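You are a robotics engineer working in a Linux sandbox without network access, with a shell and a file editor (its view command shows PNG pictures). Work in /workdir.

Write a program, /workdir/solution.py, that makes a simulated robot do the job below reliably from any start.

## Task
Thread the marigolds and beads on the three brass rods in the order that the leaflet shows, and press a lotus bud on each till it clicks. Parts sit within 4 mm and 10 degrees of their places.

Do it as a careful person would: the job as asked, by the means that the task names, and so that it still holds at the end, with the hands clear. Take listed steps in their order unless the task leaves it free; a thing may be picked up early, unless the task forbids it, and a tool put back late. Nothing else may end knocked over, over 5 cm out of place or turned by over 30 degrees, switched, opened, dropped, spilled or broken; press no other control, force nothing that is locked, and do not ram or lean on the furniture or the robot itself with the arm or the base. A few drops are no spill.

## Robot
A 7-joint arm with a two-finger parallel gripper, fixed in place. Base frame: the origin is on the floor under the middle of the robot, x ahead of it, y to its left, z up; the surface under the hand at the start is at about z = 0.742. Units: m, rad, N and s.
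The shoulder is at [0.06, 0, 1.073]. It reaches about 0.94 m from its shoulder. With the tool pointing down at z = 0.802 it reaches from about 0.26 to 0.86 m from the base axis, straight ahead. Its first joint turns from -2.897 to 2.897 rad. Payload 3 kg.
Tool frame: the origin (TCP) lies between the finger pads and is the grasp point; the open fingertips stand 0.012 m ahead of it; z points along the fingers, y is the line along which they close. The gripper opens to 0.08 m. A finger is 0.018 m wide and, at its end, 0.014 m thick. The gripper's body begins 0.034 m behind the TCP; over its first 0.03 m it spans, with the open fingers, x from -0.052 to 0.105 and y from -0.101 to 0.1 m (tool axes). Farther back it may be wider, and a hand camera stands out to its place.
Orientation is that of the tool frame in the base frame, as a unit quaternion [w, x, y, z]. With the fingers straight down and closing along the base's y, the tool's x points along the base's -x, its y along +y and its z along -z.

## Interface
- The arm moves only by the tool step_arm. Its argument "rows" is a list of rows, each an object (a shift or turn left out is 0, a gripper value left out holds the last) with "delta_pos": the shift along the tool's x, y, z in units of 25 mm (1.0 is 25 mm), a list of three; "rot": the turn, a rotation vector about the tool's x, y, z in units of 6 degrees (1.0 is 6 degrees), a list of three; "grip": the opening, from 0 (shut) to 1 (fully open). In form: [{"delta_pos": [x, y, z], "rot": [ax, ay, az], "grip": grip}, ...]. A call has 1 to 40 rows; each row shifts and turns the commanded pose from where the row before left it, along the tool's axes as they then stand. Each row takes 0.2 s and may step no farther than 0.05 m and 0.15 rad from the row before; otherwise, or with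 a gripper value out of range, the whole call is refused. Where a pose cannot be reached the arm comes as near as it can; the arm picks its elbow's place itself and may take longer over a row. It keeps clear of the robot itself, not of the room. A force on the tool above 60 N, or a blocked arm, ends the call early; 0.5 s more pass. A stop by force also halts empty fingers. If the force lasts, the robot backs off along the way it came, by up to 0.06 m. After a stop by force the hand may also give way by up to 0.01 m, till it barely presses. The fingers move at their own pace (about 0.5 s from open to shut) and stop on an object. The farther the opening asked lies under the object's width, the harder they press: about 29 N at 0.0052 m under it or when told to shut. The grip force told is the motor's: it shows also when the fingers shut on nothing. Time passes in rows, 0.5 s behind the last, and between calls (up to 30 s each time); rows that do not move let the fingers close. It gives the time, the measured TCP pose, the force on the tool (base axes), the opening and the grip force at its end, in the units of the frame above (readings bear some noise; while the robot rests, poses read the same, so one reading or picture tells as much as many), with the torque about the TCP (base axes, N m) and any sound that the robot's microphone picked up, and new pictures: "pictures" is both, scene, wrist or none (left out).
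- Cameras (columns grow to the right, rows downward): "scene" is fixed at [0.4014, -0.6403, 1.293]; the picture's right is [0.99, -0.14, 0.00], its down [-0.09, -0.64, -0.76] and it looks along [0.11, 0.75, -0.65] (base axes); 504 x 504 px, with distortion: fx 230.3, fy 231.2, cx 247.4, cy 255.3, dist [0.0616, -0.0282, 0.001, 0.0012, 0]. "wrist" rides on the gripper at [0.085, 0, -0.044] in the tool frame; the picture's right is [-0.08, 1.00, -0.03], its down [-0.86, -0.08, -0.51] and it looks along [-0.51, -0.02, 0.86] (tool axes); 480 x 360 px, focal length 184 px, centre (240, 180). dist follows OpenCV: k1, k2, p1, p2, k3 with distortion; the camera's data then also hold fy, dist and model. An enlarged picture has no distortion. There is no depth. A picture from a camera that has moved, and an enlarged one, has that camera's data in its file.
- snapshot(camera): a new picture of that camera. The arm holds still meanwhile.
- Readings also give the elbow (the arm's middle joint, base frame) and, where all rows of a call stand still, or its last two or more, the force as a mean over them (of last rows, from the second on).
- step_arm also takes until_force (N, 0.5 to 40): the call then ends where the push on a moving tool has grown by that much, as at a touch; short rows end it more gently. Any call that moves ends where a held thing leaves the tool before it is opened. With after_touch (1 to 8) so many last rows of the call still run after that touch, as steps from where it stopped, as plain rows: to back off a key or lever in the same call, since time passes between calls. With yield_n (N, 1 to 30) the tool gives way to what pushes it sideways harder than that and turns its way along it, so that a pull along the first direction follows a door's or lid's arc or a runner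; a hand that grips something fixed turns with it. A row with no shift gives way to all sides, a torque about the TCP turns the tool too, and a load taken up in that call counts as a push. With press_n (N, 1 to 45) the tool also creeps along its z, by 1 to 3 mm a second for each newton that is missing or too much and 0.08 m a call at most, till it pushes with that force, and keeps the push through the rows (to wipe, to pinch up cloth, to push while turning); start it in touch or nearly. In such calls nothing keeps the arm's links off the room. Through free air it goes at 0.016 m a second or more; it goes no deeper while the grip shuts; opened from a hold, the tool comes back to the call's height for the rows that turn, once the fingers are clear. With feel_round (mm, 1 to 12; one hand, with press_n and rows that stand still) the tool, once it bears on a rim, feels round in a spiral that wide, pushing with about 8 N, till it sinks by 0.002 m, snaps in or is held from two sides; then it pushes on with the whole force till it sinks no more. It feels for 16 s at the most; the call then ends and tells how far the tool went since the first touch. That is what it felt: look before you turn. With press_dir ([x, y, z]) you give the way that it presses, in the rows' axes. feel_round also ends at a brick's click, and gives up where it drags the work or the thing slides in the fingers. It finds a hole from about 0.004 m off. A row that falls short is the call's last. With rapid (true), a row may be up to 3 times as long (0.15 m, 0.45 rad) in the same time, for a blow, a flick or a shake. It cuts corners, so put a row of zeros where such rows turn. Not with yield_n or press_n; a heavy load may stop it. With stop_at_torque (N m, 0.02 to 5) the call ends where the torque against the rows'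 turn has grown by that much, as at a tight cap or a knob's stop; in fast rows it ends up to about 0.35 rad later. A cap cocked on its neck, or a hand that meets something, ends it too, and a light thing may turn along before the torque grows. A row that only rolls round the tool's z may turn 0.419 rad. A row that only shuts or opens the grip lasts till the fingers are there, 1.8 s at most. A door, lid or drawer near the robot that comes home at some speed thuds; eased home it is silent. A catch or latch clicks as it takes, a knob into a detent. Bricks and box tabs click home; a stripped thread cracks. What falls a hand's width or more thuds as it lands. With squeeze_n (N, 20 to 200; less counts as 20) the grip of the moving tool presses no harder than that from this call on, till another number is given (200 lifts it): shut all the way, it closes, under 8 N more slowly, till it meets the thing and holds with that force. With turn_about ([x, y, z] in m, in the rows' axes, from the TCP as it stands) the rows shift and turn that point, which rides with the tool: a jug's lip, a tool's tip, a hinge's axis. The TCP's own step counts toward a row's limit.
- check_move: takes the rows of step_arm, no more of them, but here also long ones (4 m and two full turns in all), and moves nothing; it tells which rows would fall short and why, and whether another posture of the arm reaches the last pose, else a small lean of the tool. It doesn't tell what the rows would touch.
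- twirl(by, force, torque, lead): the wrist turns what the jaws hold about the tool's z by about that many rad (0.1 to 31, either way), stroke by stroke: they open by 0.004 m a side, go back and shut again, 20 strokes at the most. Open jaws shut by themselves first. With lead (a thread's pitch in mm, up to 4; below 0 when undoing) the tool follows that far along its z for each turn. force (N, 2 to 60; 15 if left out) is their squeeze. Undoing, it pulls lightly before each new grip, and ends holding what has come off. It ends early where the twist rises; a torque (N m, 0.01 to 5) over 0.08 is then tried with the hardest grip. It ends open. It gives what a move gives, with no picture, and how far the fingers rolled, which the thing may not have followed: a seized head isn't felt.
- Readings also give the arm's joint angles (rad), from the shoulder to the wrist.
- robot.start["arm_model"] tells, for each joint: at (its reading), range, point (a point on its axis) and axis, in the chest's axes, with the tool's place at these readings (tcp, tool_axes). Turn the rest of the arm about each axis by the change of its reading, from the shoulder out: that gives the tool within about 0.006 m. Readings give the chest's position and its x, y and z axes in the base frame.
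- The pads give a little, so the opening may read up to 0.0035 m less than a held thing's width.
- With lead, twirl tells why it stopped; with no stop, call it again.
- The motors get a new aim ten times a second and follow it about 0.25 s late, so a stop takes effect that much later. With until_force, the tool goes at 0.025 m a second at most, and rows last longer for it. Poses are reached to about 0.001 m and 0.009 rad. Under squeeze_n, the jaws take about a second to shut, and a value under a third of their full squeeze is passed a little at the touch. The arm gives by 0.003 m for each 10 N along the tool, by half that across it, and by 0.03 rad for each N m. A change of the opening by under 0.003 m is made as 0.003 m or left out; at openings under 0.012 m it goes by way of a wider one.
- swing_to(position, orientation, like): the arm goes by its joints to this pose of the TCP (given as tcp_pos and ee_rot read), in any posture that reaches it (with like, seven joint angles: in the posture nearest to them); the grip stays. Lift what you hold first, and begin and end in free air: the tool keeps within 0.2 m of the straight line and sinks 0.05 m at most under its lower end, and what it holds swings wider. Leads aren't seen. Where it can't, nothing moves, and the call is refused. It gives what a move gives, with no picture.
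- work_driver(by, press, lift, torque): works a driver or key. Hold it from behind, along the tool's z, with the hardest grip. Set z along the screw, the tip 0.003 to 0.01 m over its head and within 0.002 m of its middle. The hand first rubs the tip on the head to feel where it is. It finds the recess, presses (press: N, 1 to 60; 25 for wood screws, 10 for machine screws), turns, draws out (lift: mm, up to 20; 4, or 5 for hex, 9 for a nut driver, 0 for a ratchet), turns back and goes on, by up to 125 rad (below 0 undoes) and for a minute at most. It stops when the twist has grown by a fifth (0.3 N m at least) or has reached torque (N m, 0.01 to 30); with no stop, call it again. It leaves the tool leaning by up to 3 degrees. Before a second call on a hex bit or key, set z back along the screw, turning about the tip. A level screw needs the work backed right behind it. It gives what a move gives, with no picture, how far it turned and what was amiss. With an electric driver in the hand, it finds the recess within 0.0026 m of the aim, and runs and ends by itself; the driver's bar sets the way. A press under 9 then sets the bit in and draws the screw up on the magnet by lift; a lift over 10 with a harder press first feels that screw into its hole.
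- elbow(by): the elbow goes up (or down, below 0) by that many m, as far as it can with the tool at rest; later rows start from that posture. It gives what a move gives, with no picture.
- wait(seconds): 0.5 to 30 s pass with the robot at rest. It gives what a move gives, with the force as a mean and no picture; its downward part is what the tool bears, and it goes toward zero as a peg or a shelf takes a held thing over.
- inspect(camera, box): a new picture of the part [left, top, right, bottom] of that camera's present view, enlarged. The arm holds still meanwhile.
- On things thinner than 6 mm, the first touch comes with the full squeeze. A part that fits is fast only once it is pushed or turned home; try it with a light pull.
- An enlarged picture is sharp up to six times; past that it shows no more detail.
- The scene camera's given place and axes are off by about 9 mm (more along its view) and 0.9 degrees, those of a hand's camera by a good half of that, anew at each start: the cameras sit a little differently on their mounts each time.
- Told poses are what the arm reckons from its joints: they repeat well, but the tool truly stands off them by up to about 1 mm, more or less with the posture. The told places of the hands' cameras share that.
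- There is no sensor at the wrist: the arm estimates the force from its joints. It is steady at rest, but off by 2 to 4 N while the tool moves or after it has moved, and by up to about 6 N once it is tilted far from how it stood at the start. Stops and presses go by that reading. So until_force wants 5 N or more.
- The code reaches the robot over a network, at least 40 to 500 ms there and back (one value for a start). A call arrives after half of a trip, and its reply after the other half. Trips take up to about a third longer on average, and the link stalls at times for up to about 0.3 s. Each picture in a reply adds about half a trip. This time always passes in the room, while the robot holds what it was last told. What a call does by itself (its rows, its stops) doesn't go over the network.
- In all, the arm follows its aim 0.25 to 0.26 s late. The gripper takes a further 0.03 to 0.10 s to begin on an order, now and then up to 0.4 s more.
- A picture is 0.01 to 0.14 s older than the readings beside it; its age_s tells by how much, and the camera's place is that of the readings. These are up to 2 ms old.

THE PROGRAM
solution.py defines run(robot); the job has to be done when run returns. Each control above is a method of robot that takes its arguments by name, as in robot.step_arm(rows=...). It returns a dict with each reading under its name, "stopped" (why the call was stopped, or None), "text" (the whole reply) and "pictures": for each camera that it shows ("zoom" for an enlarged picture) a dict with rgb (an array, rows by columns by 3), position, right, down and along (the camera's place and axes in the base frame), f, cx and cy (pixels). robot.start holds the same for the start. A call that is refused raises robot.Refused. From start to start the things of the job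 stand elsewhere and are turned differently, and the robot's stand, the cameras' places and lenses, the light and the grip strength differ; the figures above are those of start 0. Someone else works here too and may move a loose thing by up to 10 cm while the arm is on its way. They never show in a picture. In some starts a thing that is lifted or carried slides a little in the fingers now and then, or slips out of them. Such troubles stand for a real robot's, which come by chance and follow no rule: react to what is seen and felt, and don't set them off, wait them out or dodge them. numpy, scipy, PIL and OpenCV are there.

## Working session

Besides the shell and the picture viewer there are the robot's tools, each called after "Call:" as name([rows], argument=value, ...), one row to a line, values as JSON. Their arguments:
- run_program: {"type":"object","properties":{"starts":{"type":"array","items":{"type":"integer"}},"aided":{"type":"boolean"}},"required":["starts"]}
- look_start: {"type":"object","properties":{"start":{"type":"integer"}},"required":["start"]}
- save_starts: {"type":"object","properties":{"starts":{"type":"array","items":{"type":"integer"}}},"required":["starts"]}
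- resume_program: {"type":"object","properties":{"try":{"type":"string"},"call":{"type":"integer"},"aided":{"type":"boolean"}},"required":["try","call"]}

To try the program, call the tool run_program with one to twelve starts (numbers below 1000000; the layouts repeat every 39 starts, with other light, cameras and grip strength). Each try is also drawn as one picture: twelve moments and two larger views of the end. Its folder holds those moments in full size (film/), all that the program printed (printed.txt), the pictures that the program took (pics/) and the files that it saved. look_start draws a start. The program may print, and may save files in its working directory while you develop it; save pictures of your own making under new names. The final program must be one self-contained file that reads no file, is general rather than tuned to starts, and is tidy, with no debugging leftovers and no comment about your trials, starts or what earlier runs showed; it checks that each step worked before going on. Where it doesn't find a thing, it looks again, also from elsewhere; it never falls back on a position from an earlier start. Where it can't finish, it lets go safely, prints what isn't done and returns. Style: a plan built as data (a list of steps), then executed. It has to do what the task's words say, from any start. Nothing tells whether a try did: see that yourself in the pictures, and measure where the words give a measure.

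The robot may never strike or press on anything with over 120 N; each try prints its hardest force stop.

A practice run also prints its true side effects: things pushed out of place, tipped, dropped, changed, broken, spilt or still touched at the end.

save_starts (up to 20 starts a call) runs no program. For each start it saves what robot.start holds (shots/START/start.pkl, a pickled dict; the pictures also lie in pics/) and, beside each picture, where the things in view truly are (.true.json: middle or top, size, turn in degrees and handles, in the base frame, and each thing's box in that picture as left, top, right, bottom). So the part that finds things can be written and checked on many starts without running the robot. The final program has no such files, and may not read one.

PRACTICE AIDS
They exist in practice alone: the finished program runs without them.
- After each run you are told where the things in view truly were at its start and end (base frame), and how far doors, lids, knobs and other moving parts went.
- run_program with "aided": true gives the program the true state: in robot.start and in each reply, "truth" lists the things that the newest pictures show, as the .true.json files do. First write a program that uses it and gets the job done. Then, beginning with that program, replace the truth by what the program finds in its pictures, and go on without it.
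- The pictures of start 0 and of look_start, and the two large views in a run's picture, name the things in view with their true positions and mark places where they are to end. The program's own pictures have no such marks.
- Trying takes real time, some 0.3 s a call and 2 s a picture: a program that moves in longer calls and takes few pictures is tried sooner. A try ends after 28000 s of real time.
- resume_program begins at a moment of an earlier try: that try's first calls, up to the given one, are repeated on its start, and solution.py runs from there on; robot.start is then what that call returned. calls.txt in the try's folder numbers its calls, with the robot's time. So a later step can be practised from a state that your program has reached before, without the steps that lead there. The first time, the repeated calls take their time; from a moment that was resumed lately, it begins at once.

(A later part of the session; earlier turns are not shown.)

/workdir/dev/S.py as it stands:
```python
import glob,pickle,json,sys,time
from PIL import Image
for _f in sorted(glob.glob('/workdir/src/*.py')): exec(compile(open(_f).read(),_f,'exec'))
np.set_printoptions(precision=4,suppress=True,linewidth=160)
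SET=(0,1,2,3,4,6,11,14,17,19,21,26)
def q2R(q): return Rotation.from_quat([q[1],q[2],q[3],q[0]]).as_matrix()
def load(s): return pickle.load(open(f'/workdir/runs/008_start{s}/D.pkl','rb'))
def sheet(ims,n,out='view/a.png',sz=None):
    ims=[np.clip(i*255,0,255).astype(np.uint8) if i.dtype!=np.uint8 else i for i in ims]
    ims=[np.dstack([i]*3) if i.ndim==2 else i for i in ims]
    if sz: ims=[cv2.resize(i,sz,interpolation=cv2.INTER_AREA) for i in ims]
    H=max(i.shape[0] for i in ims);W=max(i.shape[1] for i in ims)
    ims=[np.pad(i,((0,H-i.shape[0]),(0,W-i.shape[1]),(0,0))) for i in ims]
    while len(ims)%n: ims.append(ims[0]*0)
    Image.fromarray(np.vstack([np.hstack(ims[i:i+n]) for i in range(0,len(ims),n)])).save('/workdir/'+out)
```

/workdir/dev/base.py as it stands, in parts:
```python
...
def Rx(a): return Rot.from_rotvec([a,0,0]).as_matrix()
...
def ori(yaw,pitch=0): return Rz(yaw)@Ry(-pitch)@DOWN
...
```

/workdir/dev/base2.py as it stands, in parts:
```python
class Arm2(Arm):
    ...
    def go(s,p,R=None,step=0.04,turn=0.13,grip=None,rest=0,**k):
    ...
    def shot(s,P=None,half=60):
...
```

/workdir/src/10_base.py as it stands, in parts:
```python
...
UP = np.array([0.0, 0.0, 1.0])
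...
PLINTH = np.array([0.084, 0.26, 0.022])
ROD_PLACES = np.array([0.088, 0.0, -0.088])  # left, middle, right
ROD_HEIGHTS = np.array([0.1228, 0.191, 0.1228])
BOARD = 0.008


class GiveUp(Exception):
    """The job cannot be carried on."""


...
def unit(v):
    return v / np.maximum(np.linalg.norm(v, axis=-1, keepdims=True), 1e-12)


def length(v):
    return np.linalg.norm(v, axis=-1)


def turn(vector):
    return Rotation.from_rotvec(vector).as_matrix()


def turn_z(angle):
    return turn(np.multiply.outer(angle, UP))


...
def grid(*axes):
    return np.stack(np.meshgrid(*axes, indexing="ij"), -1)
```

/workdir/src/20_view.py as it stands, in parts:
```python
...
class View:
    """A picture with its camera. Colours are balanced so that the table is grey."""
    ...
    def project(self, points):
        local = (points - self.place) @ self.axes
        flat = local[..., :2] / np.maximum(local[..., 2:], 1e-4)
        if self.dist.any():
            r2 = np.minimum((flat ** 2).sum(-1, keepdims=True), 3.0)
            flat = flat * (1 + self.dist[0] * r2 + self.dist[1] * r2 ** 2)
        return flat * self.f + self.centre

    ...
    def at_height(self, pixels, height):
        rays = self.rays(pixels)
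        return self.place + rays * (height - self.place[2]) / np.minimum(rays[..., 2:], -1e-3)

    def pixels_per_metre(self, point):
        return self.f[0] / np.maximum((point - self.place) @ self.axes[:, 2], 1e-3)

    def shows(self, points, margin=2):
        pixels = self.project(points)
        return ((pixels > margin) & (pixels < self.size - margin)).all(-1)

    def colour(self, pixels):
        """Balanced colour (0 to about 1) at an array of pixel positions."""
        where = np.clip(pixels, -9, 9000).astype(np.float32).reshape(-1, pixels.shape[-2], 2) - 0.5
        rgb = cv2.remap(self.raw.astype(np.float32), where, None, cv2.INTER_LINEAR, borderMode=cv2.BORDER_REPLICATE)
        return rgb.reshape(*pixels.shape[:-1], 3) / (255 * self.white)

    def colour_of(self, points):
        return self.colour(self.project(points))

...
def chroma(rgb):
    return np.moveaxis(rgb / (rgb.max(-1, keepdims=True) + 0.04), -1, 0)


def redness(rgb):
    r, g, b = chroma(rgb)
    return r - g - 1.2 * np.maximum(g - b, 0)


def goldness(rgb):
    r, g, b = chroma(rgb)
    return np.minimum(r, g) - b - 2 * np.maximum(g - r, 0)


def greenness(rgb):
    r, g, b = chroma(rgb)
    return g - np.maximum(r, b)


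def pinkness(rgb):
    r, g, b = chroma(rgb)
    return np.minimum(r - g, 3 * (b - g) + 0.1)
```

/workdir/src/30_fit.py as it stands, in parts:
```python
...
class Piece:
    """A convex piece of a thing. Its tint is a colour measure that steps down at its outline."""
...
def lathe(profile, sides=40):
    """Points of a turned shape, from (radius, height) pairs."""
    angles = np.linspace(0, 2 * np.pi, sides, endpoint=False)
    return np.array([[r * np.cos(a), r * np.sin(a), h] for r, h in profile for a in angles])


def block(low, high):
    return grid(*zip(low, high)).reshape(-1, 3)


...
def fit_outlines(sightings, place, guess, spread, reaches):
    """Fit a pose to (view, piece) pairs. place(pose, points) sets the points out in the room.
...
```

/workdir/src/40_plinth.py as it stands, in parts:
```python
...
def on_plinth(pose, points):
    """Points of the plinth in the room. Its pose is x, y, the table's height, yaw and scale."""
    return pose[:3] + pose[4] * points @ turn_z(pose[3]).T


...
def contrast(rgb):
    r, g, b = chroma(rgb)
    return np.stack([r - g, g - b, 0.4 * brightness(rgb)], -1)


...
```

View /workdir/view/a.png

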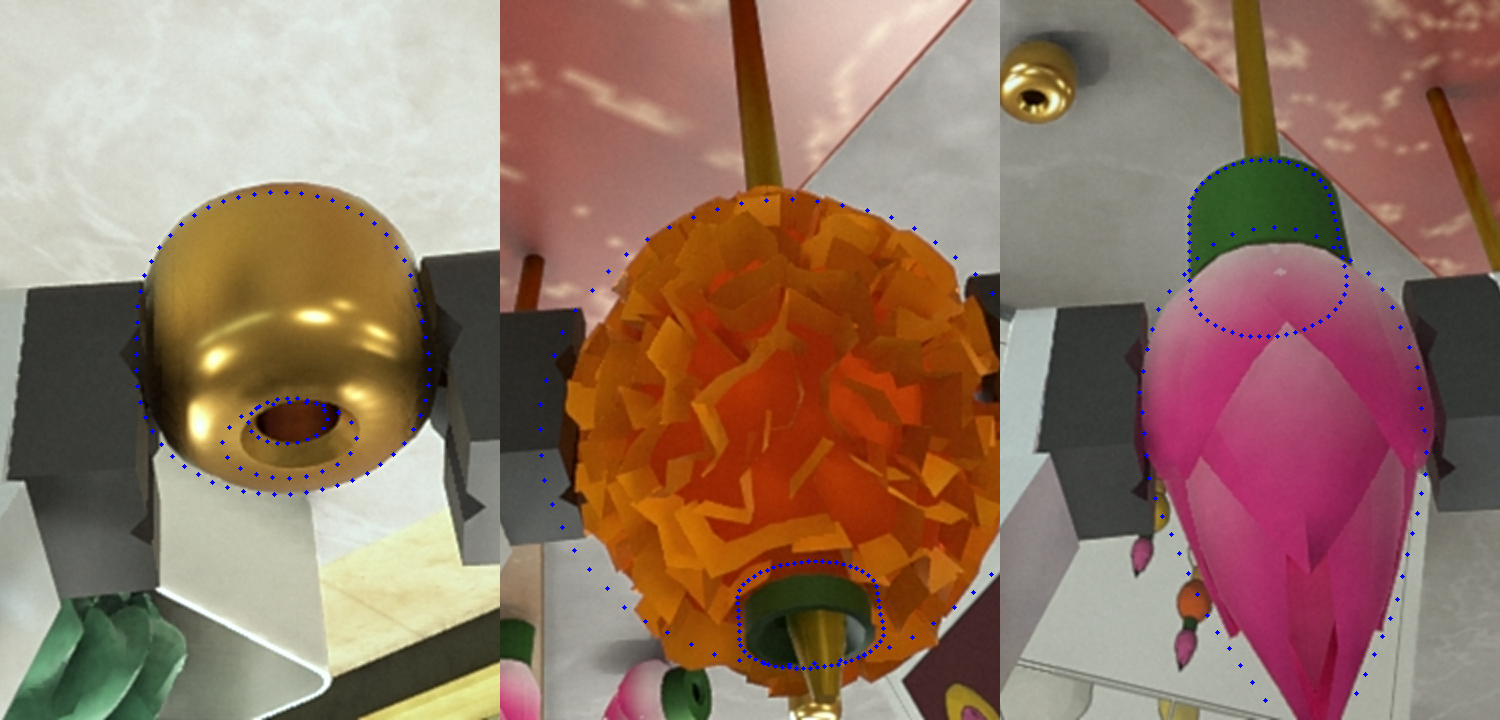

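```bash
cd /workdir && cat > dev/e6.py <<'E'
def run(robot):
    a=Arm2(robot)
    import builtins; pr=builtins.print; builtins.print=lambda *a,**k:None
    T=robot.start['truth']; z0=T[0]['foot_top_z'][0]
    D=[]
    def look(P,yaw,pitch,h,rad):
        o=a.go(np.array(P)+[0,0,h],ori(yaw,pitch),step=.048,turn=.145)
        w=robot.start['pictures']['wrist']
        z=a.shot(np.array(P),max(30,w['f']*rad/np.hypot(.085,h+.044)))
        D.append((P,o,z['pictures']['zoom']))
    a.go([.4,.1,1.05])
    for P,rad in(([.335,.003,.762],.035),):
        for yaw,pitch,h in((-1.2,0,.07),(0,0,.06),(1.5,-.5,.07),(3,0,.06),(3,-.7,.08)): look(P,yaw,pitch,h,rad)
    a.go([.42,.1,1.05],ori(1.5));a.go([.45,-.3,1.05],ori(-.8))
    for P,rad in(([.472,-.330,.759],.02),([.56,-.381,.778],.035),([.625,-.432,.758],.035)):
        for yaw,pitch,h in((-2.0,0,.09),(-.8,0,.07),(-.8,-.5,.09),(0,0,.09)): look(P,yaw,pitch,h,rad)
    a.go([.45,-.3,1.05],ori(-.8));a.go([.45,0,1.05],ori(0));a.go([.40,.3,1.0],ori(0))
    pickle.dump(D,open('D.pkl','wb'))
    P=np.array([.39,.28,z0])
    for yaw,pitch,roll,h in((0,0,0,.03),(0,20,0,.03),(0,30,0,.04),(0,40,0,.06),(0,55,0,.09),(1.5,0,0,.03),(1.5,0,20,.05),(1.5,0,40,.07),(1.5,0,-20,.05),(1.5,0,-40,.07),(3,-30,0,.03),(3,-40,0,.03),(3,-45,0,.04),(3,-50,0,.04),(3,-60,0,.05),(3,-70,0,.06),(3,-80,0,.08),(3,-90,0,.11)):
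        R=ori(yaw,np.radians(pitch))@Rx(np.radians(roll))
        a.go(P+[0,0,h+.05],R,step=.048,turn=.145);a.go(P+[0,0,h],R)
        o=a.go(P,R,step=.003,until_force=6)
        pr(pitch,roll,round((a.p[2]-z0)*1000,1),(o['stopped'] or '')[:12],np.round(np.degrees(Rot.from_matrix(a.R.T@R).magnitude()),1))
        a.go(P+[0,0,h+.05],R)
E
cat dev/base.py dev/base2.py dev/e6.py > solution.py
cat > dev/t6.py <<'E'
from S import *
S,Z,H=pickle.load(open('runs/005_start0/S.pkl','rb'))
print(len(H),type(H[0]))
w,m,pose=pickle.load(open('dev/cal.pkl','rb'))[0]
o,z=pickle.load(open(f'runs/007_start0/log.pkl','rb'))[14]
R=q2R(o['ee_rot']);v=View(z['pictures']['zoom'],R,m)
P=grid([.009],np.arange(-.06,.06,.00025),np.arange(-.045,.02,.00025))[0].transpose(1,0,2)
im=v.colour_of(o['tcp_pos']+P@R.T); im[20::40]*=.6; im[:,::40]*=.6
sheet([im],1)
E
python dev/t6.py
```

```text
8 <class 'dict'>
```

View /workdir/view/a.png

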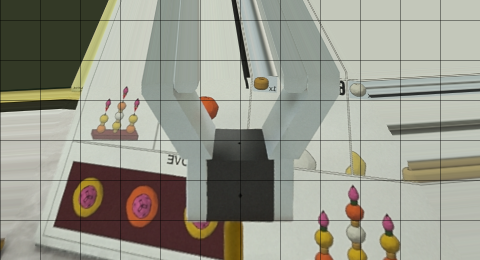

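Call:
run_program(starts=[0], aided=true)

```text
start 0: the program ran to its end; ended at 171 s after 112 calls; force stops 2, the hardest at 92 N; side effects: none; picture: runs/009_start0/film.png
truly, at the start (base frame, m): spire plinth middle [0.552, -0.134, 0.845], turned -110.0 degrees; silk marigold middle [0.557, 0.258, 0.77], turned -10.0 degrees; gilt bead middle [0.615, -0.237, 0.751], turned -135.0 degrees; silk marigold middle [0.685, 0.371, 0.762], turned 23.0 degrees; gilt bead middle [0.702, -0.438, 0.751], turned -59.0 degrees; silk marigold middle [0.635, 0.136, 0.77], turned -136.0 degrees; gilt bead middle [0.509, -0.446, 0.759], turned 91.0 degrees; silk marigold middle [0.553, 0.151, 0.77], turned -40.0 degrees; gilt bead middle [0.489, -0.365, 0.759], turned -27.0 degrees; silk marigold middle [0.335, 0.003, 0.762], turned -8.0 degrees; silk marigold middle [0.608, 0.062, 0.77], turned -166.0 degrees; gilt bead middle [0.472, -0.33, 0.759], turned -164.0 degrees; silk marigold middle [0.537, 0.085, 0.77], turned -109.0 degrees; lotus bud middle [0.56, -0.381, 0.778], turned -83.0 degrees; lotus bud middle [0.545, -0.46, 0.778], turned -46.0 degrees; lotus bud middle [0.625, -0.432, 0.758], turned 47.0 degrees
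truly, at the end (base frame, m): spire plinth middle [0.506, -0.169, 0.845], turned -125.0 degrees; silk marigold middle [0.557, 0.258, 0.77], turned -10.0 degrees; gilt bead middle [0.615, -0.237, 0.751], turned -135.0 degrees; silk marigold middle [0.685, 0.371, 0.762], turned 23.0 degrees; gilt bead middle [0.702, -0.438, 0.751], turned -59.0 degrees; silk marigold middle [0.635, 0.136, 0.77], turned -136.0 degrees; gilt bead middle [0.506, -0.465, 0.759], turned 92.0 degrees; silk marigold middle [0.553, 0.151, 0.77], turned -40.0 degrees; gilt bead middle [0.485, -0.384, 0.759], turned -26.0 degrees; silk marigold middle [0.345, 0.021, 0.762], turned -12.0 degrees; silk marigold middle [0.608, 0.062, 0.77], turned -166.0 degrees; gilt bead middle [0.468, -0.35, 0.759], turned -163.0 degrees; silk marigold middle [0.537, 0.085, 0.77], turned -109.0 degrees; lotus bud middle [0.556, -0.398, 0.778], turned -82.0 degrees; lotus bud middle [0.543, -0.478, 0.778], turned -45.0 degrees; lotus bud middle [0.625, -0.432, 0.758], turned 47.0 degrees
0 0 12.4 stopped in r 0.3
20 0 15.0 stopped in r 0.5
30 0 15.6 stopped in r 0.2
40 0 18.7 stopped in r 0.3
55 0 52.0  3.6
0 0 15.1 stopped in r 3.5
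0 20 27.3 stopped in r 0.4
0 40 39.4 stopped in r 0.3
0 -20 27.4 stopped in r 0.3
0 -40 39.1 stopped in r 0.2
-30 0 15.3 stopped in r 0.3
-40 0 15.4 stopped in r 0.1
-45 0 15.3 stopped in r 0.3
-50 0 15.5 stopped in r 0.3
-60 0 22.8 stopped in r 0.1
-70 0 33.9 stopped in r 0.3
-80 0 43.5 stopped in r 0.3
-90 0 78.2  8.6
```

```bash
cd /workdir && grep -n -i -E "60|force stop|block" runs/009_start0/calls.txt | cut -c1-260 | head; sed -n 1,45p runs/009_start0/calls.txt | cut -c1-110 | grep -v inspect; cat > dev/t7.py <<'E'
from S import *
D=pickle.load(open('runs/009_start0/D.pkl','rb'))
sheet([d[2]['rgb'] for d in D],6,sz=(200,150))
E
python dev/t7.py
```

```text
42:42 60.3 s step_arm
60:60 88.8 s step_arm
105:105 160.7 s step_arm
1 1.4 s step_arm
2 5.1 s step_arm
4 7.6 s step_arm
6 10.5 s step_arm
8 13.5 s step_arm
10 14.3 s step_arm
12 17.6 s step_arm
13 22.0 s step_arm
14 23.9 s step_arm
16 26.1 s step_arm
18 27.6 s step_arm
20 29.7 s step_arm
22 33.2 s step_arm
24 35.8 s step_arm
26 37.2 s step_arm
28 39.3 s step_arm
30 42.7 s step_arm
32 45.3 s step_arm
34 46.4 s step_arm
36 48.6 s step_arm
38 50.9 s step_arm
39 53.1 s step_arm
40 57.1 s step_arm
41 58.6 s step_arm
42 60.3 s step_arm
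43 62.5 s step_arm
44 63.5 s step_arm
45 64.7 s step_arm
```

View /workdir/runs/009_start0/film.png

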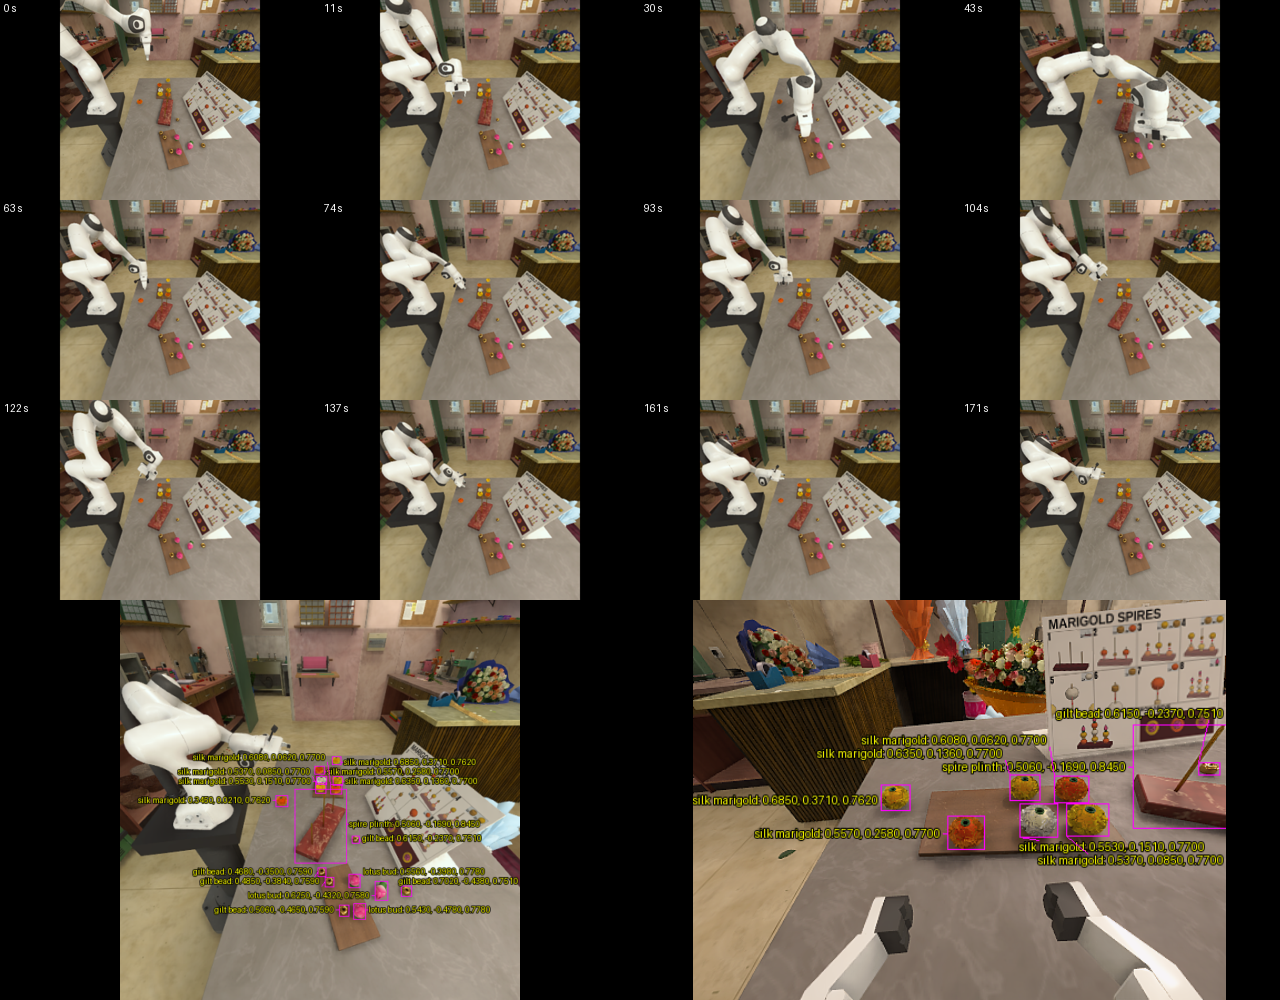

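View /workdir/view/a.png

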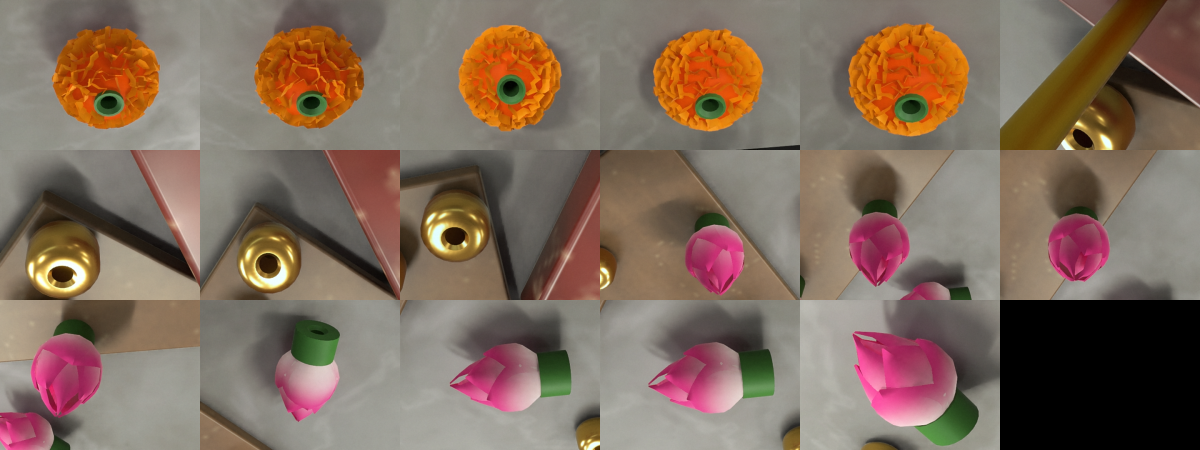

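```bash
cd /workdir && cat > dev/t8.py <<'E'
from S import *
H=cv2.getPerspectiveTransform(np.float32([[302,750],[983,651],[939,192],[265,215]]),np.float32([[-.21,0],[.21,0],[.21,.297],[-.21,.297]]))
print(cv2.perspectiveTransform(np.float32([[[682,668],[957,629],[947,537],[672,569],[421,702],[570,690],[489,572]]]),H))
for s in SET:
    T,D=load(s)
    for t in T:
        if t['name'] not in('spire plinth','silk marigold','gilt bead','lotus bud') and 'board' not in t['name'] and length(np.subtract(t['centre'],T[0]['centre']))<.9: print(s,round(T[0]['size'][0]/.26,3),t['name'],t['centre'],t['size'],t['yaw'],t['foot_top_z'])
E
python dev/t8.py | head -40
```

```text
[[[ 0.0099  0.0157]
  [ 0.1932  0.0161]
  [ 0.1923  0.0746]
  [ 0.0088  0.0747]
  [-0.1441  0.017 ]
  [-0.0587  0.012 ]
  [-0.1004  0.0852]]]
4 1.069 marigold spire leaflet [0.849, 0.508, 0.864] [0.42, 0.193, 0.265] -36.0 [0.732, 0.997]
```

```bash
cd /workdir && cat > src/50_leaflet.py <<'E'
# ---------------------------------------------------------------- the leaflet

SHEET = Piece(block([-0.21, 0, 0], [0.21, 0.297, 0]), contrast, noise=0.001, samples=80)
PANEL = Piece(block([0.009, 0.016, 0], [0.193, 0.075, 0]), redness, noise=0.001)  # the maroon plan view
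LEAN = 1.08


def on_sheet(pose, points):
    """Points (across, up) of the sheet in the room. Its pose is its foot's middle, yaw, lean and scale."""
    across, up = np.array([0, -1.0, 0]), np.array([np.cos(pose[4]), 0, np.sin(pose[4])])
    return pose[:3] + pose[5] * points[..., :2] @ np.array([across, up]) @ turn_z(pose[3]).T


def find_leaflet(views, plinth):
    """The leaflet's pose, found by its maroon panel, and the share of its outline that was seen."""
    inside = grid(np.linspace(0.018, 0.184, 8), [0.022, 0.069]).reshape(-1, 2)
    outside = np.r_[grid(np.linspace(0, 0.2, 5), [0.003, 0.09]).reshape(-1, 2),
                    grid([-0.005, 0.207], [0.03, 0.045, 0.06]).reshape(-1, 2)]
    feet = plinth[:3] + grid(*[np.arange(-0.5, 0.5, 0.01)] * 2, [0]).reshape(-1, 1, 3)
    feet = feet[length(feet[:, 0] - plinth[:3]) > 0.08]
    best = (-np.inf, None)
    for yaw in plinth[3] + np.radians(np.arange(-48, 49, 6)):
        stance = np.array([0, 0, 0, yaw, LEAN, 1])
        match = 0
        for view in views:
            for points, sign in ((feet + on_sheet(stance, inside), 1), (feet + on_sheet(stance, outside), -1)):
                match += sign * ((redness(view.colour_of(points)) > 0.2) & view.shows(points)).mean(1)
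        if match.max() > best[0]:
            best = (match.max(), np.append(feet[match.argmax(), 0], stance[3:]))
    pose, _ = fit_outlines([(view, PANEL) for view in views], on_sheet, best[1],
                           np.array([0.02, 0.02, 0.002, 0.1, 0.02, 0.02]), (0.015, 0.006))
    return fit_outlines([(view, piece) for view in views for piece in (PANEL, SHEET)], on_sheet, pose,
                        np.array([0.02, 0.02, 0.002, 0.1, 0.05, 0.05]), (0.01, 0.004))


E
cat > dev/t9.py <<'E'
from S import *
C=pickle.load(open('dev/cal.pkl','rb'));ims=[];L={}
for s in SET:
    T,D=load(s); w,m,pose=C[s]
    V=[(tag,View(c,q2R(o['ee_rot']),m,w),i) for tag,o,c,i in D]
    t=time.time()
    lf,q=find_leaflet([v for t,v,i in V if t=='cal'],pose); L[s]=lf
    print(s,((lf[:3]-pose[:3])@turn_z(pose[3])).round(3),np.degrees(lf[3]-pose[3]).round(),lf[4:],round(q,2),round(pose[4],3),round(time.time()-t,1))
    v=[v for t,v,i in V if t in('leaf','final')][-1]
    ims.append(v.colour_of(on_sheet(lf,grid(np.arange(-.19,-.01,.0005),np.arange(.11,-.01,-.0005)))).transpose(1,0,2))
sheet(ims,4); pickle.dump(L,open('dev/leaf.pkl','wb'))
E
python dev/t9.py
```

```text
0 [0.191 0.008 0.002] 16.0 [1.1054 0.9951] 0.61 1.068 3.7
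1 [ 0.148 -0.089  0.002] -19.0 [1.1041 0.9881] 0.5 0.988 3.7
2 [ 0.221 -0.053  0.003] 9.0 [1.0704 1.0019] 0.59 0.996 3.2
3 [0.225 0.042 0.001] 5.0 [1.1012 0.99  ] 0.58 1.049 3.1
4 [ 0.256 -0.031 -0.001] 17.0 [1.1146 0.9829] 0.34 1.067 3.2
6 [0.223 0.035 0.   ] 1.0 [1.1142 0.9798] 0.5 1.079 3.1
11 [ 0.199 -0.041  0.003] -30.0 [1.0826 0.9979] 0.61 0.953 3.1
14 [0.202 0.08  0.002] 20.0 [1.0846 0.9888] 0.51 1.002 3.1
17 [ 0.223  0.051 -0.   ] 5.0 [1.1104 0.9858] 0.46 0.988 3.0
19 [ 0.217 -0.09  -0.001] -11.0 [1.1146 0.9841] 0.43 0.926 3.0
21 [ 0.256 -0.023  0.002] -19.0 [1.1469 0.9792] 0.44 0.965 3.0
26 [0.24  0.024 0.002] 1.0 [1.11   0.9991] 0.58 0.946 3.0
```

View /workdir/view/a.png

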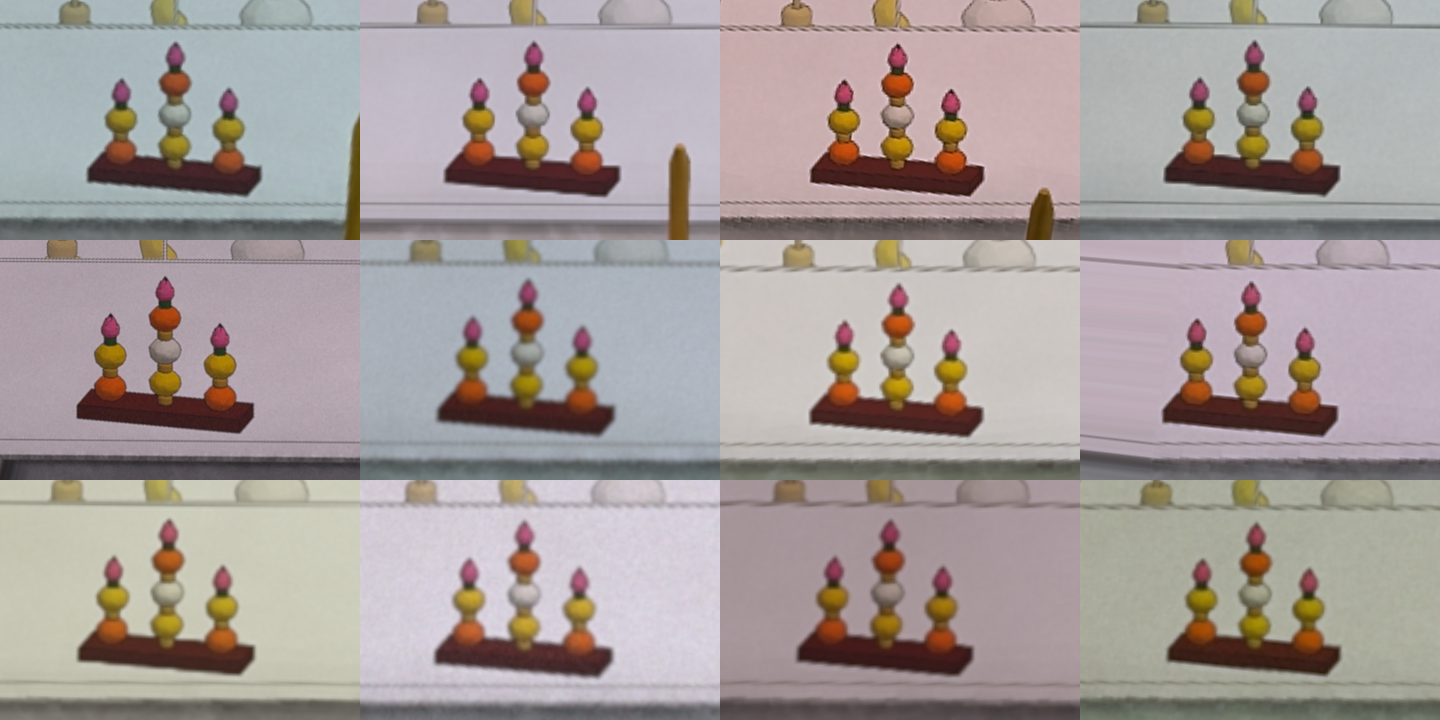

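```bash
cd /workdir && sed -i 's/^LEAN = 1.08/LEAN = 1.1/' src/50_leaflet.py && python - <<'E'
s=open('src/10_base.py').read()
s=s.replace('''BOARD = 0.008
''','''BOARD = 0.008
SOCKET_DEPTH = 0.012
HEIGHT = {"marigold": 0.036, "bead": 0.016, "bud": 0.050}
WIDTH = {"marigold": 0.049, "bead": 0.023, "bud": 0.029}
SHAPE = {"orange": "marigold", "yellow": "marigold", "white": "marigold", "bead": "bead", "bud": "bud"}
''')
open('src/10_base.py','w').write(s)
E
cat >> src/50_leaflet.py <<'E'
INKS = {"orange": (0.55, 0.28), "yellow": (0.22, 0.62), "white": (0.02, 0.03), "bead": (0.28, 0.40)}
FINISHED_PICTURE = np.array([-0.10, 0.05])


def blobs(mask, least):
    """Middles (row, column) of a mask's patches of at least that many cells, the largest first."""
    _, _, stats, middles = cv2.connectedComponentsWithStats(mask.astype(np.uint8))
    return [middles[k, ::-1] for k in 1 + np.argsort(-stats[1:, 4]) if stats[k, 4] >= least]


def read_order(view, leaflet):
    """The kinds of parts on each rod of the leaflet's finished picture, from the bottom up; None if unclear."""
    cell = 0.0004
    page = FINISHED_PICTURE + grid(np.arange(-0.07, 0.07, cell), np.arange(-0.04, 0.046, cell))
    rgb = view.colour_of(on_sheet(leaflet, page))
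    paper = np.median(rgb, axis=(0, 1))
    rgb = cv2.GaussianBlur(rgb / paper, (0, 0), 1.5)
    buds = blobs((pinkness(rgb) > 0.3) & (rgb[..., 0] > 0.6), 40)
    if len(buds) < 3:
        return None
    buds = sorted((page[0, 0] + cell * middle for middle in buds[:3]), key=lambda bud: bud[0])
    drawn = (buds[2][0] - buds[0][0]) / (ROD_PLACES[0] - ROD_PLACES[2])

    def best_below(bud, depth, room):
        """The least mismatch for the stack under a depth, with its kinds."""
        if room < 0.003:
            return (0.0 if room > -0.003 else np.inf), []
        options = []
        for shape in ("marigold", "bead"):
            spots = grid(*[[-0.2, 0, 0.2]] * 2) * [WIDTH[shape], HEIGHT[shape]] - [0, depth + HEIGHT[shape] / 2]
            ink = contrast(view.colour_of(on_sheet(leaflet, bud + drawn * spots)) / paper)[..., :2]
            miss, kind = min((length(ink - INKS[k]).mean(), k) for k in INKS if SHAPE[k] == shape)
            rest, kinds = best_below(bud, depth + HEIGHT[shape], room - HEIGHT[shape])
            options.append((rest + miss * HEIGHT[shape], kinds + [kind]))
        return min(options)

    rooms = ROD_HEIGHTS - PLINTH[2] - SOCKET_DEPTH
    stacks = [best_below(bud, 0.029, room) for bud, room in zip(buds, rooms)]
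    print([round(miss/room,3) for (miss, _), room in zip(stacks, rooms)])  #DEV
    if any(miss > 0.15 * room for (miss, _), room in zip(stacks, rooms)):
        return None
    return [kinds for _, kinds in stacks]


E
cat > src/60_parts.py <<'E'
# ---------------------------------------------------------------- loose parts

@dataclass(eq=False)
class Part:
    kind: str
    centre: np.ndarray
    axis: np.ndarray  # points up once the part is on its rod
    setbacks: int = 0

    @property
    def shape(self):
        return SHAPE[self.kind]


def upright_to(axis):
    """The shortest turn that takes the vertical to an axis."""
    hinge = np.cross(UP, axis + [1e-9, 0, 0])
    return turn(unit(hinge) * np.arctan2(length(hinge), axis[..., 2])[..., None])


def peaks(score, least, apart):
    """Cells where a score has its local tops, the highest first."""
    score = ndimage.gaussian_filter(score, 1)
    tops = np.argwhere((score == ndimage.maximum_filter(score, 2 * apart + 1)) & (score > least))
    kept = []
    for top in sorted(tops, key=lambda cell: -score[tuple(cell)]):
        if all(length(top - other) > apart for other in kept):
            kept.append(top)
    return [tuple(top) for top in kept]


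def cover(view, points):
    """Mask of what a convex set of points hides in a picture."""
    mask = np.zeros(view.raw.shape[:2], np.uint8)
    points = points[(points - view.place) @ view.axes[:, 2] > 0.01]
    if len(points) > 2:
        cv2.fillConvexPoly(mask, cv2.convexHull(np.clip(view.project(points), -3e4, 3e4).astype(np.int32)), 1)
    return mask > 0


QUARTER = np.linspace(0, np.pi / 2, 7)
BEAD_BODY = lathe([(0.0062 + 0.0053 * np.cos(a), side * (0.0027 + 0.0053 * np.sin(a))) for a in QUARTER for side in (1, -1)])
BUD_BODY = lathe([(0.008, -0.0135), (0.0122, -0.009), (0.0142, -0.002), (0.0128, 0.006), (0.007, 0.016), (0.001, 0.025)])
BUD_SOCKET = lathe([(0.009, -0.025), (0.009, -0.0135)])


def bud_pose(view, near, table, scale):
    """Centre and axis of the bud seen near a point: it stands, or lies pointing any way."""
    image = view.image(1)
    pink, green = pinkness(image) > 0.1, greenness(image) > 0.12
    around = cover(view, near + block([-0.035] * 3, [0.035] * 3))
    best = (-np.inf, None, None)
    for axis in [UP, *turn_z(np.radians(np.arange(0, 360, 15)))[:, :, 0]]:
        height = table + scale * (BOARD + HEIGHT["bud"] / 2 if axis[2] else WIDTH["bud"] / 2)
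        centre = view.at_height(view.project(near), height + 0.004 * axis[2]) - 0.004 * axis
        body, socket = (cover(view, centre + scale * piece @ upright_to(axis).T) for piece in (BUD_BODY, BUD_SOCKET))
        match = 2 * ((body & pink) | (socket & green)).sum() - (body | socket).sum()
        if match > best[0]:
            best = (match, centre, axis)
    return best[1:]


def find_parts(view, table, scale, hidden):
    """Rough poses of the loose parts in a picture, leaving out the pixels under the mask hidden."""
    cell = 0.001
    corners = view.at_height(grid([0, view.size[0]], [0, view.size[1]]).reshape(-1, 2), table)
    middle = view.at_height(view.centre, table)
    low, high = np.maximum(corners.min(0), middle - 0.35), np.minimum(corners.max(0), middle + 0.35)
    points = grid(np.arange(low[0], high[0], cell), np.arange(low[1], high[1], cell), [table + 0.02])[:, :, 0]
    pixels = view.project(points)
    columns, rows = np.moveaxis(np.clip(pixels, 0, view.size - 1).astype(int), -1, 0)
    shown = view.shows(points) & ~hidden[rows, columns]
    rgb = cv2.GaussianBlur(view.colour(pixels), (0, 0), 0.7)
    r, g, b = chroma(rgb)

    def share(mask, inner, outer):
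        reach = length(grid(*[np.arange(-int(outer / cell) - 3, int(outer / cell) + 4) * cell / scale] * 2))
        ring = ((reach >= inner) & (reach <= outer)).astype(np.float32)
        return cv2.filter2D((mask & shown).astype(np.float32), -1, ring / ring.sum(), borderType=cv2.BORDER_CONSTANT)

    def at(spot, height):
        return view.at_height(pixels[spot], table + scale * height)

    green, pink, gold = greenness(rgb) > 0.13, pinkness(rgb) > 0.22, goldness(rgb) > 0.3
    plain = share((abs(r - g) < 0.35) & (abs(g - b) < 0.3) & ~green, 0.03, 0.045) > 0.25
    ground = ndimage.uniform_filter(rgb[..., 1], 5)
    ruffled = ndimage.uniform_filter(abs(rgb[..., 1] - ground), 5) > 0.015 * ground
    petals = {"orange": (r - b > 0.6) & (g < 0.64 * r) & (g > b + 0.08), "yellow": (r - b > 0.55) & (g >= 0.64 * r),
              "white": (abs(r - b) < 0.3) & (abs(r - g) < 0.15) & ruffled}
    parts = []
    blooms = {kind: share(mask, 0.008, 0.016) for kind, mask in petals.items()}
    for spot in peaks((share(green, 0.003, 0.0055) - 2 * share(green, 0.009, 0.012)) * plain, 0.4, 20):
        centre = at(spot, BOARD / 2 + HEIGHT["marigold"]) - UP * scale * HEIGHT["marigold"] / 2
        body = view.at_height(view.project(centre + 0.006 * UP), table + 0.02)
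        body = tuple(np.clip((body - low)[:2] / cell, 0, np.subtract(shown.shape, 1)).astype(int))
        kind = max(blooms, key=lambda k: blooms[k][body])
        if blooms[kind][body] > 0.55 and share(pink, 0, 0.025)[spot] < 0.03:
            parts.append(Part(kind, centre, UP))
    for spot in peaks((share(pink, 0, 0.011) - share(pink, 0.026, 0.03)) * plain, 0.35, 20):
        parts.append(Part("bud", *bud_pose(view, points[spot], table, scale)))
    for spot in peaks((share(gold, 0.003, 0.011) - 1.5 * share(gold, 0.016, 0.02)) * plain, 0.35, 14):
        parts.append(Part("bead", at(spot, (BOARD + HEIGHT["bead"]) / 2), UP))
    margin = 0.02 * view.pixels_per_metre(middle)
    return [part for part in parts if view.shows(part.centre, margin)]


E
cat > dev/t10.py <<'E'
from S import *
C=pickle.load(open('dev/cal.pkl','rb'));L=pickle.load(open('dev/leaf.pkl','rb'));ims=[];n=0;err={}
def crop(v,P,txt):
    u=v.project(P); k=int(v.pixels_per_metre(P)*.1)
    im=cv2.resize(cv2.getRectSubPix(v.raw,(k,k),tuple(map(float,u))),(150,150)); cv2.putText(im,txt,(2,12),0,.45,(0,255,255)); ims.append(im)
t0=time.time()
for s in SET:
    T,D=load(s); w,m,pose=C[s]
    V=[(tag,View(c,q2R(o['ee_rot']),m,w),i) for tag,o,c,i in D]
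    print(s,read_order([v for t,v,i in V if t in('leaf','final')][-1],L[s]))
    # zoom white through the wide picture
    G=[]
    for t,v,i in V:
        if t=='sweep': wide=v
        if t=='part':
            P=v.at_height(grid(np.linspace(0,v.size[0],30),np.linspace(0,v.size[1],30)),.742); G.append(v.colour_of(P).mean((0,1))/wide.colour_of(P).mean((0,1)))
    G=np.mean(G,0); G/=G.mean(); kinds={}
    for t,v,i in V:
        if t!='part': continue
        v.white=w*G
        if len(sys.argv)>1:
            v.raw=cv2.resize(v.raw,None,fx=.5,fy=.5,interpolation=cv2.INTER_AREA); v.raw=cv2.GaussianBlur(v.raw,(0,0),.6); v.size=np.array(v.raw.shape[1::-1]); v.f=v.f/2; v.centre=v.centre/2
        hid=cover(v,on_sheet(L[s],block([-.215,-.003,0],[.215,.3,0])))|cover(v,on_plinth(pose,SLAB.points*1.03))
        for k in range(3): hid|=cover(v,on_plinth(pose,ROD_TIPS[k]+lathe([(.004,.002),(.004,-ROD_HEIGHTS[k])])))
        F=find_parts(v,pose[2],pose[4],hid); n+=1
        for p in F:
            if not any(p.shape in u['name'] and 'board' not in u['name'] and length(p.centre-u['centre'])<.02 for u in T): crop(v,p.centre,f'{s} false {p.kind}')
        ok=[p for p in F if p.shape in i['name'] and length(p.centre-i['centre'])<.02]
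        if not ok: crop(v,np.array(i['centre']),f'{s} miss')
        else:
            p=ok[0]; kinds[p.kind]=kinds.get(p.kind,0)+1; err.setdefault(p.shape,[]).append(length((p.centre-i['centre'])[:2]))
            if p.kind=='bud':
                ax=UP if i['tilt']<45 else -turn_z(np.radians(i['yaw']))[:,0]
                if ax@p.axis<.9: crop(v,p.centre,f'{s} axis {p.axis.round(1)}')
    print(kinds)
print(n,time.time()-t0,{k:(np.mean(e).round(4),np.max(e).round(4)) for k,e in err.items()},len(ims))
if ims: sheet(ims[:50],10)
E
python dev/t10.py
```

```text
[np.float64(0.088), np.float64(0.085), np.float64(0.088)]
0 [['orange', 'bead', 'yellow'], ['bead', 'yellow', 'bead', 'white', 'bead', 'orange'], ['orange', 'bead', 'yellow']]
{'orange': 3, 'yellow': 3, 'white': 1, 'bead': 5, 'bud': 3}
[np.float64(0.053), np.float64(0.063), np.float64(0.057)]
1 [['orange', 'bead', 'yellow'], ['bead', 'yellow', 'bead', 'white', 'bead', 'orange'], ['orange', 'bead', 'yellow']]
{'orange': 3, 'yellow': 3, 'white': 1, 'bead': 5, 'bud': 3}
[np.float64(0.101), np.float64(0.087), np.float64(0.097)]
2 [['orange', 'bead', 'yellow'], ['bead', 'yellow', 'bead', 'white', 'bead', 'orange'], ['orange', 'bead', 'yellow']]
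{'yellow': 3, 'white': 1, 'orange': 3, 'bead': 5, 'bud': 3}
[np.float64(0.059), np.float64(0.069), np.float64(0.062)]
3 [['orange', 'bead', 'yellow'], ['bead', 'yellow', 'bead', 'white', 'bead', 'orange'], ['orange', 'bead', 'yellow']]
{'orange': 3, 'yellow': 3, 'white': 1, 'bead': 5, 'bud': 3}
[np.float64(0.068), np.float64(0.067), np.float64(0.073)]
4 [['orange', 'bead', 'yellow'], ['bead', 'yellow', 'bead', 'white', 'bead', 'orange'], ['orange', 'bead', 'yellow']]
{'yellow': 3, 'orange': 3, 'white': 1, 'bead': 5, 'bud': 3}
[np.float64(0.057), np.float64(0.066), np.float64(0.051)]
6 [['orange', 'bead', 'yellow'], ['bead', 'yellow', 'bead', 'white', 'bead', 'orange'], ['orange', 'bead', 'yellow']]
{'orange': 3, 'yellow': 3, 'white': 1, 'bead': 5, 'bud': 3}
[np.float64(0.072), np.float64(0.076), np.float64(0.07)]
11 [['orange', 'bead', 'yellow'], ['bead', 'yellow', 'bead', 'white', 'bead', 'orange'], ['orange', 'bead', 'yellow']]
{'yellow': 3, 'orange': 2, 'white': 1, 'bead': 5, 'bud': 3}
[np.float64(0.107), np.float64(0.099), np.float64(0.109)]
14 [['orange', 'bead', 'yellow'], ['bead', 'yellow', 'bead', 'white', 'bead', 'orange'], ['orange', 'bead', 'yellow']]
{'yellow': 3, 'orange': 3, 'white': 1, 'bead': 5, 'bud': 3}
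[np.float64(0.096), np.float64(0.093), np.float64(0.099)]
17 [['orange', 'bead', 'yellow'], ['bead', 'yellow', 'bead', 'white', 'bead', 'orange'], ['orange', 'bead', 'yellow']]
{'yellow': 3, 'orange': 3, 'white': 1, 'bead': 5, 'bud': 3}
[np.float64(0.112), np.float64(0.103), np.float64(0.115)]
19 [['orange', 'bead', 'yellow'], ['bead', 'yellow', 'bead', 'white', 'bead', 'orange'], ['orange', 'bead', 'yellow']]
{'yellow': 3, 'orange': 3, 'white': 1, 'bead': 5, 'bud': 3}
[np.float64(0.05), np.float64(0.073), np.float64(0.049)]
21 [['orange', 'bead', 'yellow'], ['bead', 'yellow', 'bead', 'white', 'bead', 'orange'], ['orange', 'bead', 'yellow']]
{'orange': 3, 'yellow': 3, 'white': 1, 'bead': 5, 'bud': 3}
[np.float64(0.112), np.float64(0.102), np.float64(0.114)]
26 [['orange', 'bead', 'yellow'], ['bead', 'yellow', 'bead', 'white', 'bead', 'orange'], ['orange', 'bead', 'yellow']]
{'orange': 3, 'yellow': 3, 'white': 1, 'bead': 5, 'bud': 3}
179 18.390368223190308 {'marigold': (np.float64(0.0025), np.float64(0.0053)), 'bead': (np.float64(0.0024), np.float64(0.0068)), 'bud': (np.float64(0.0033), np.float64(0.0117))} 41
```

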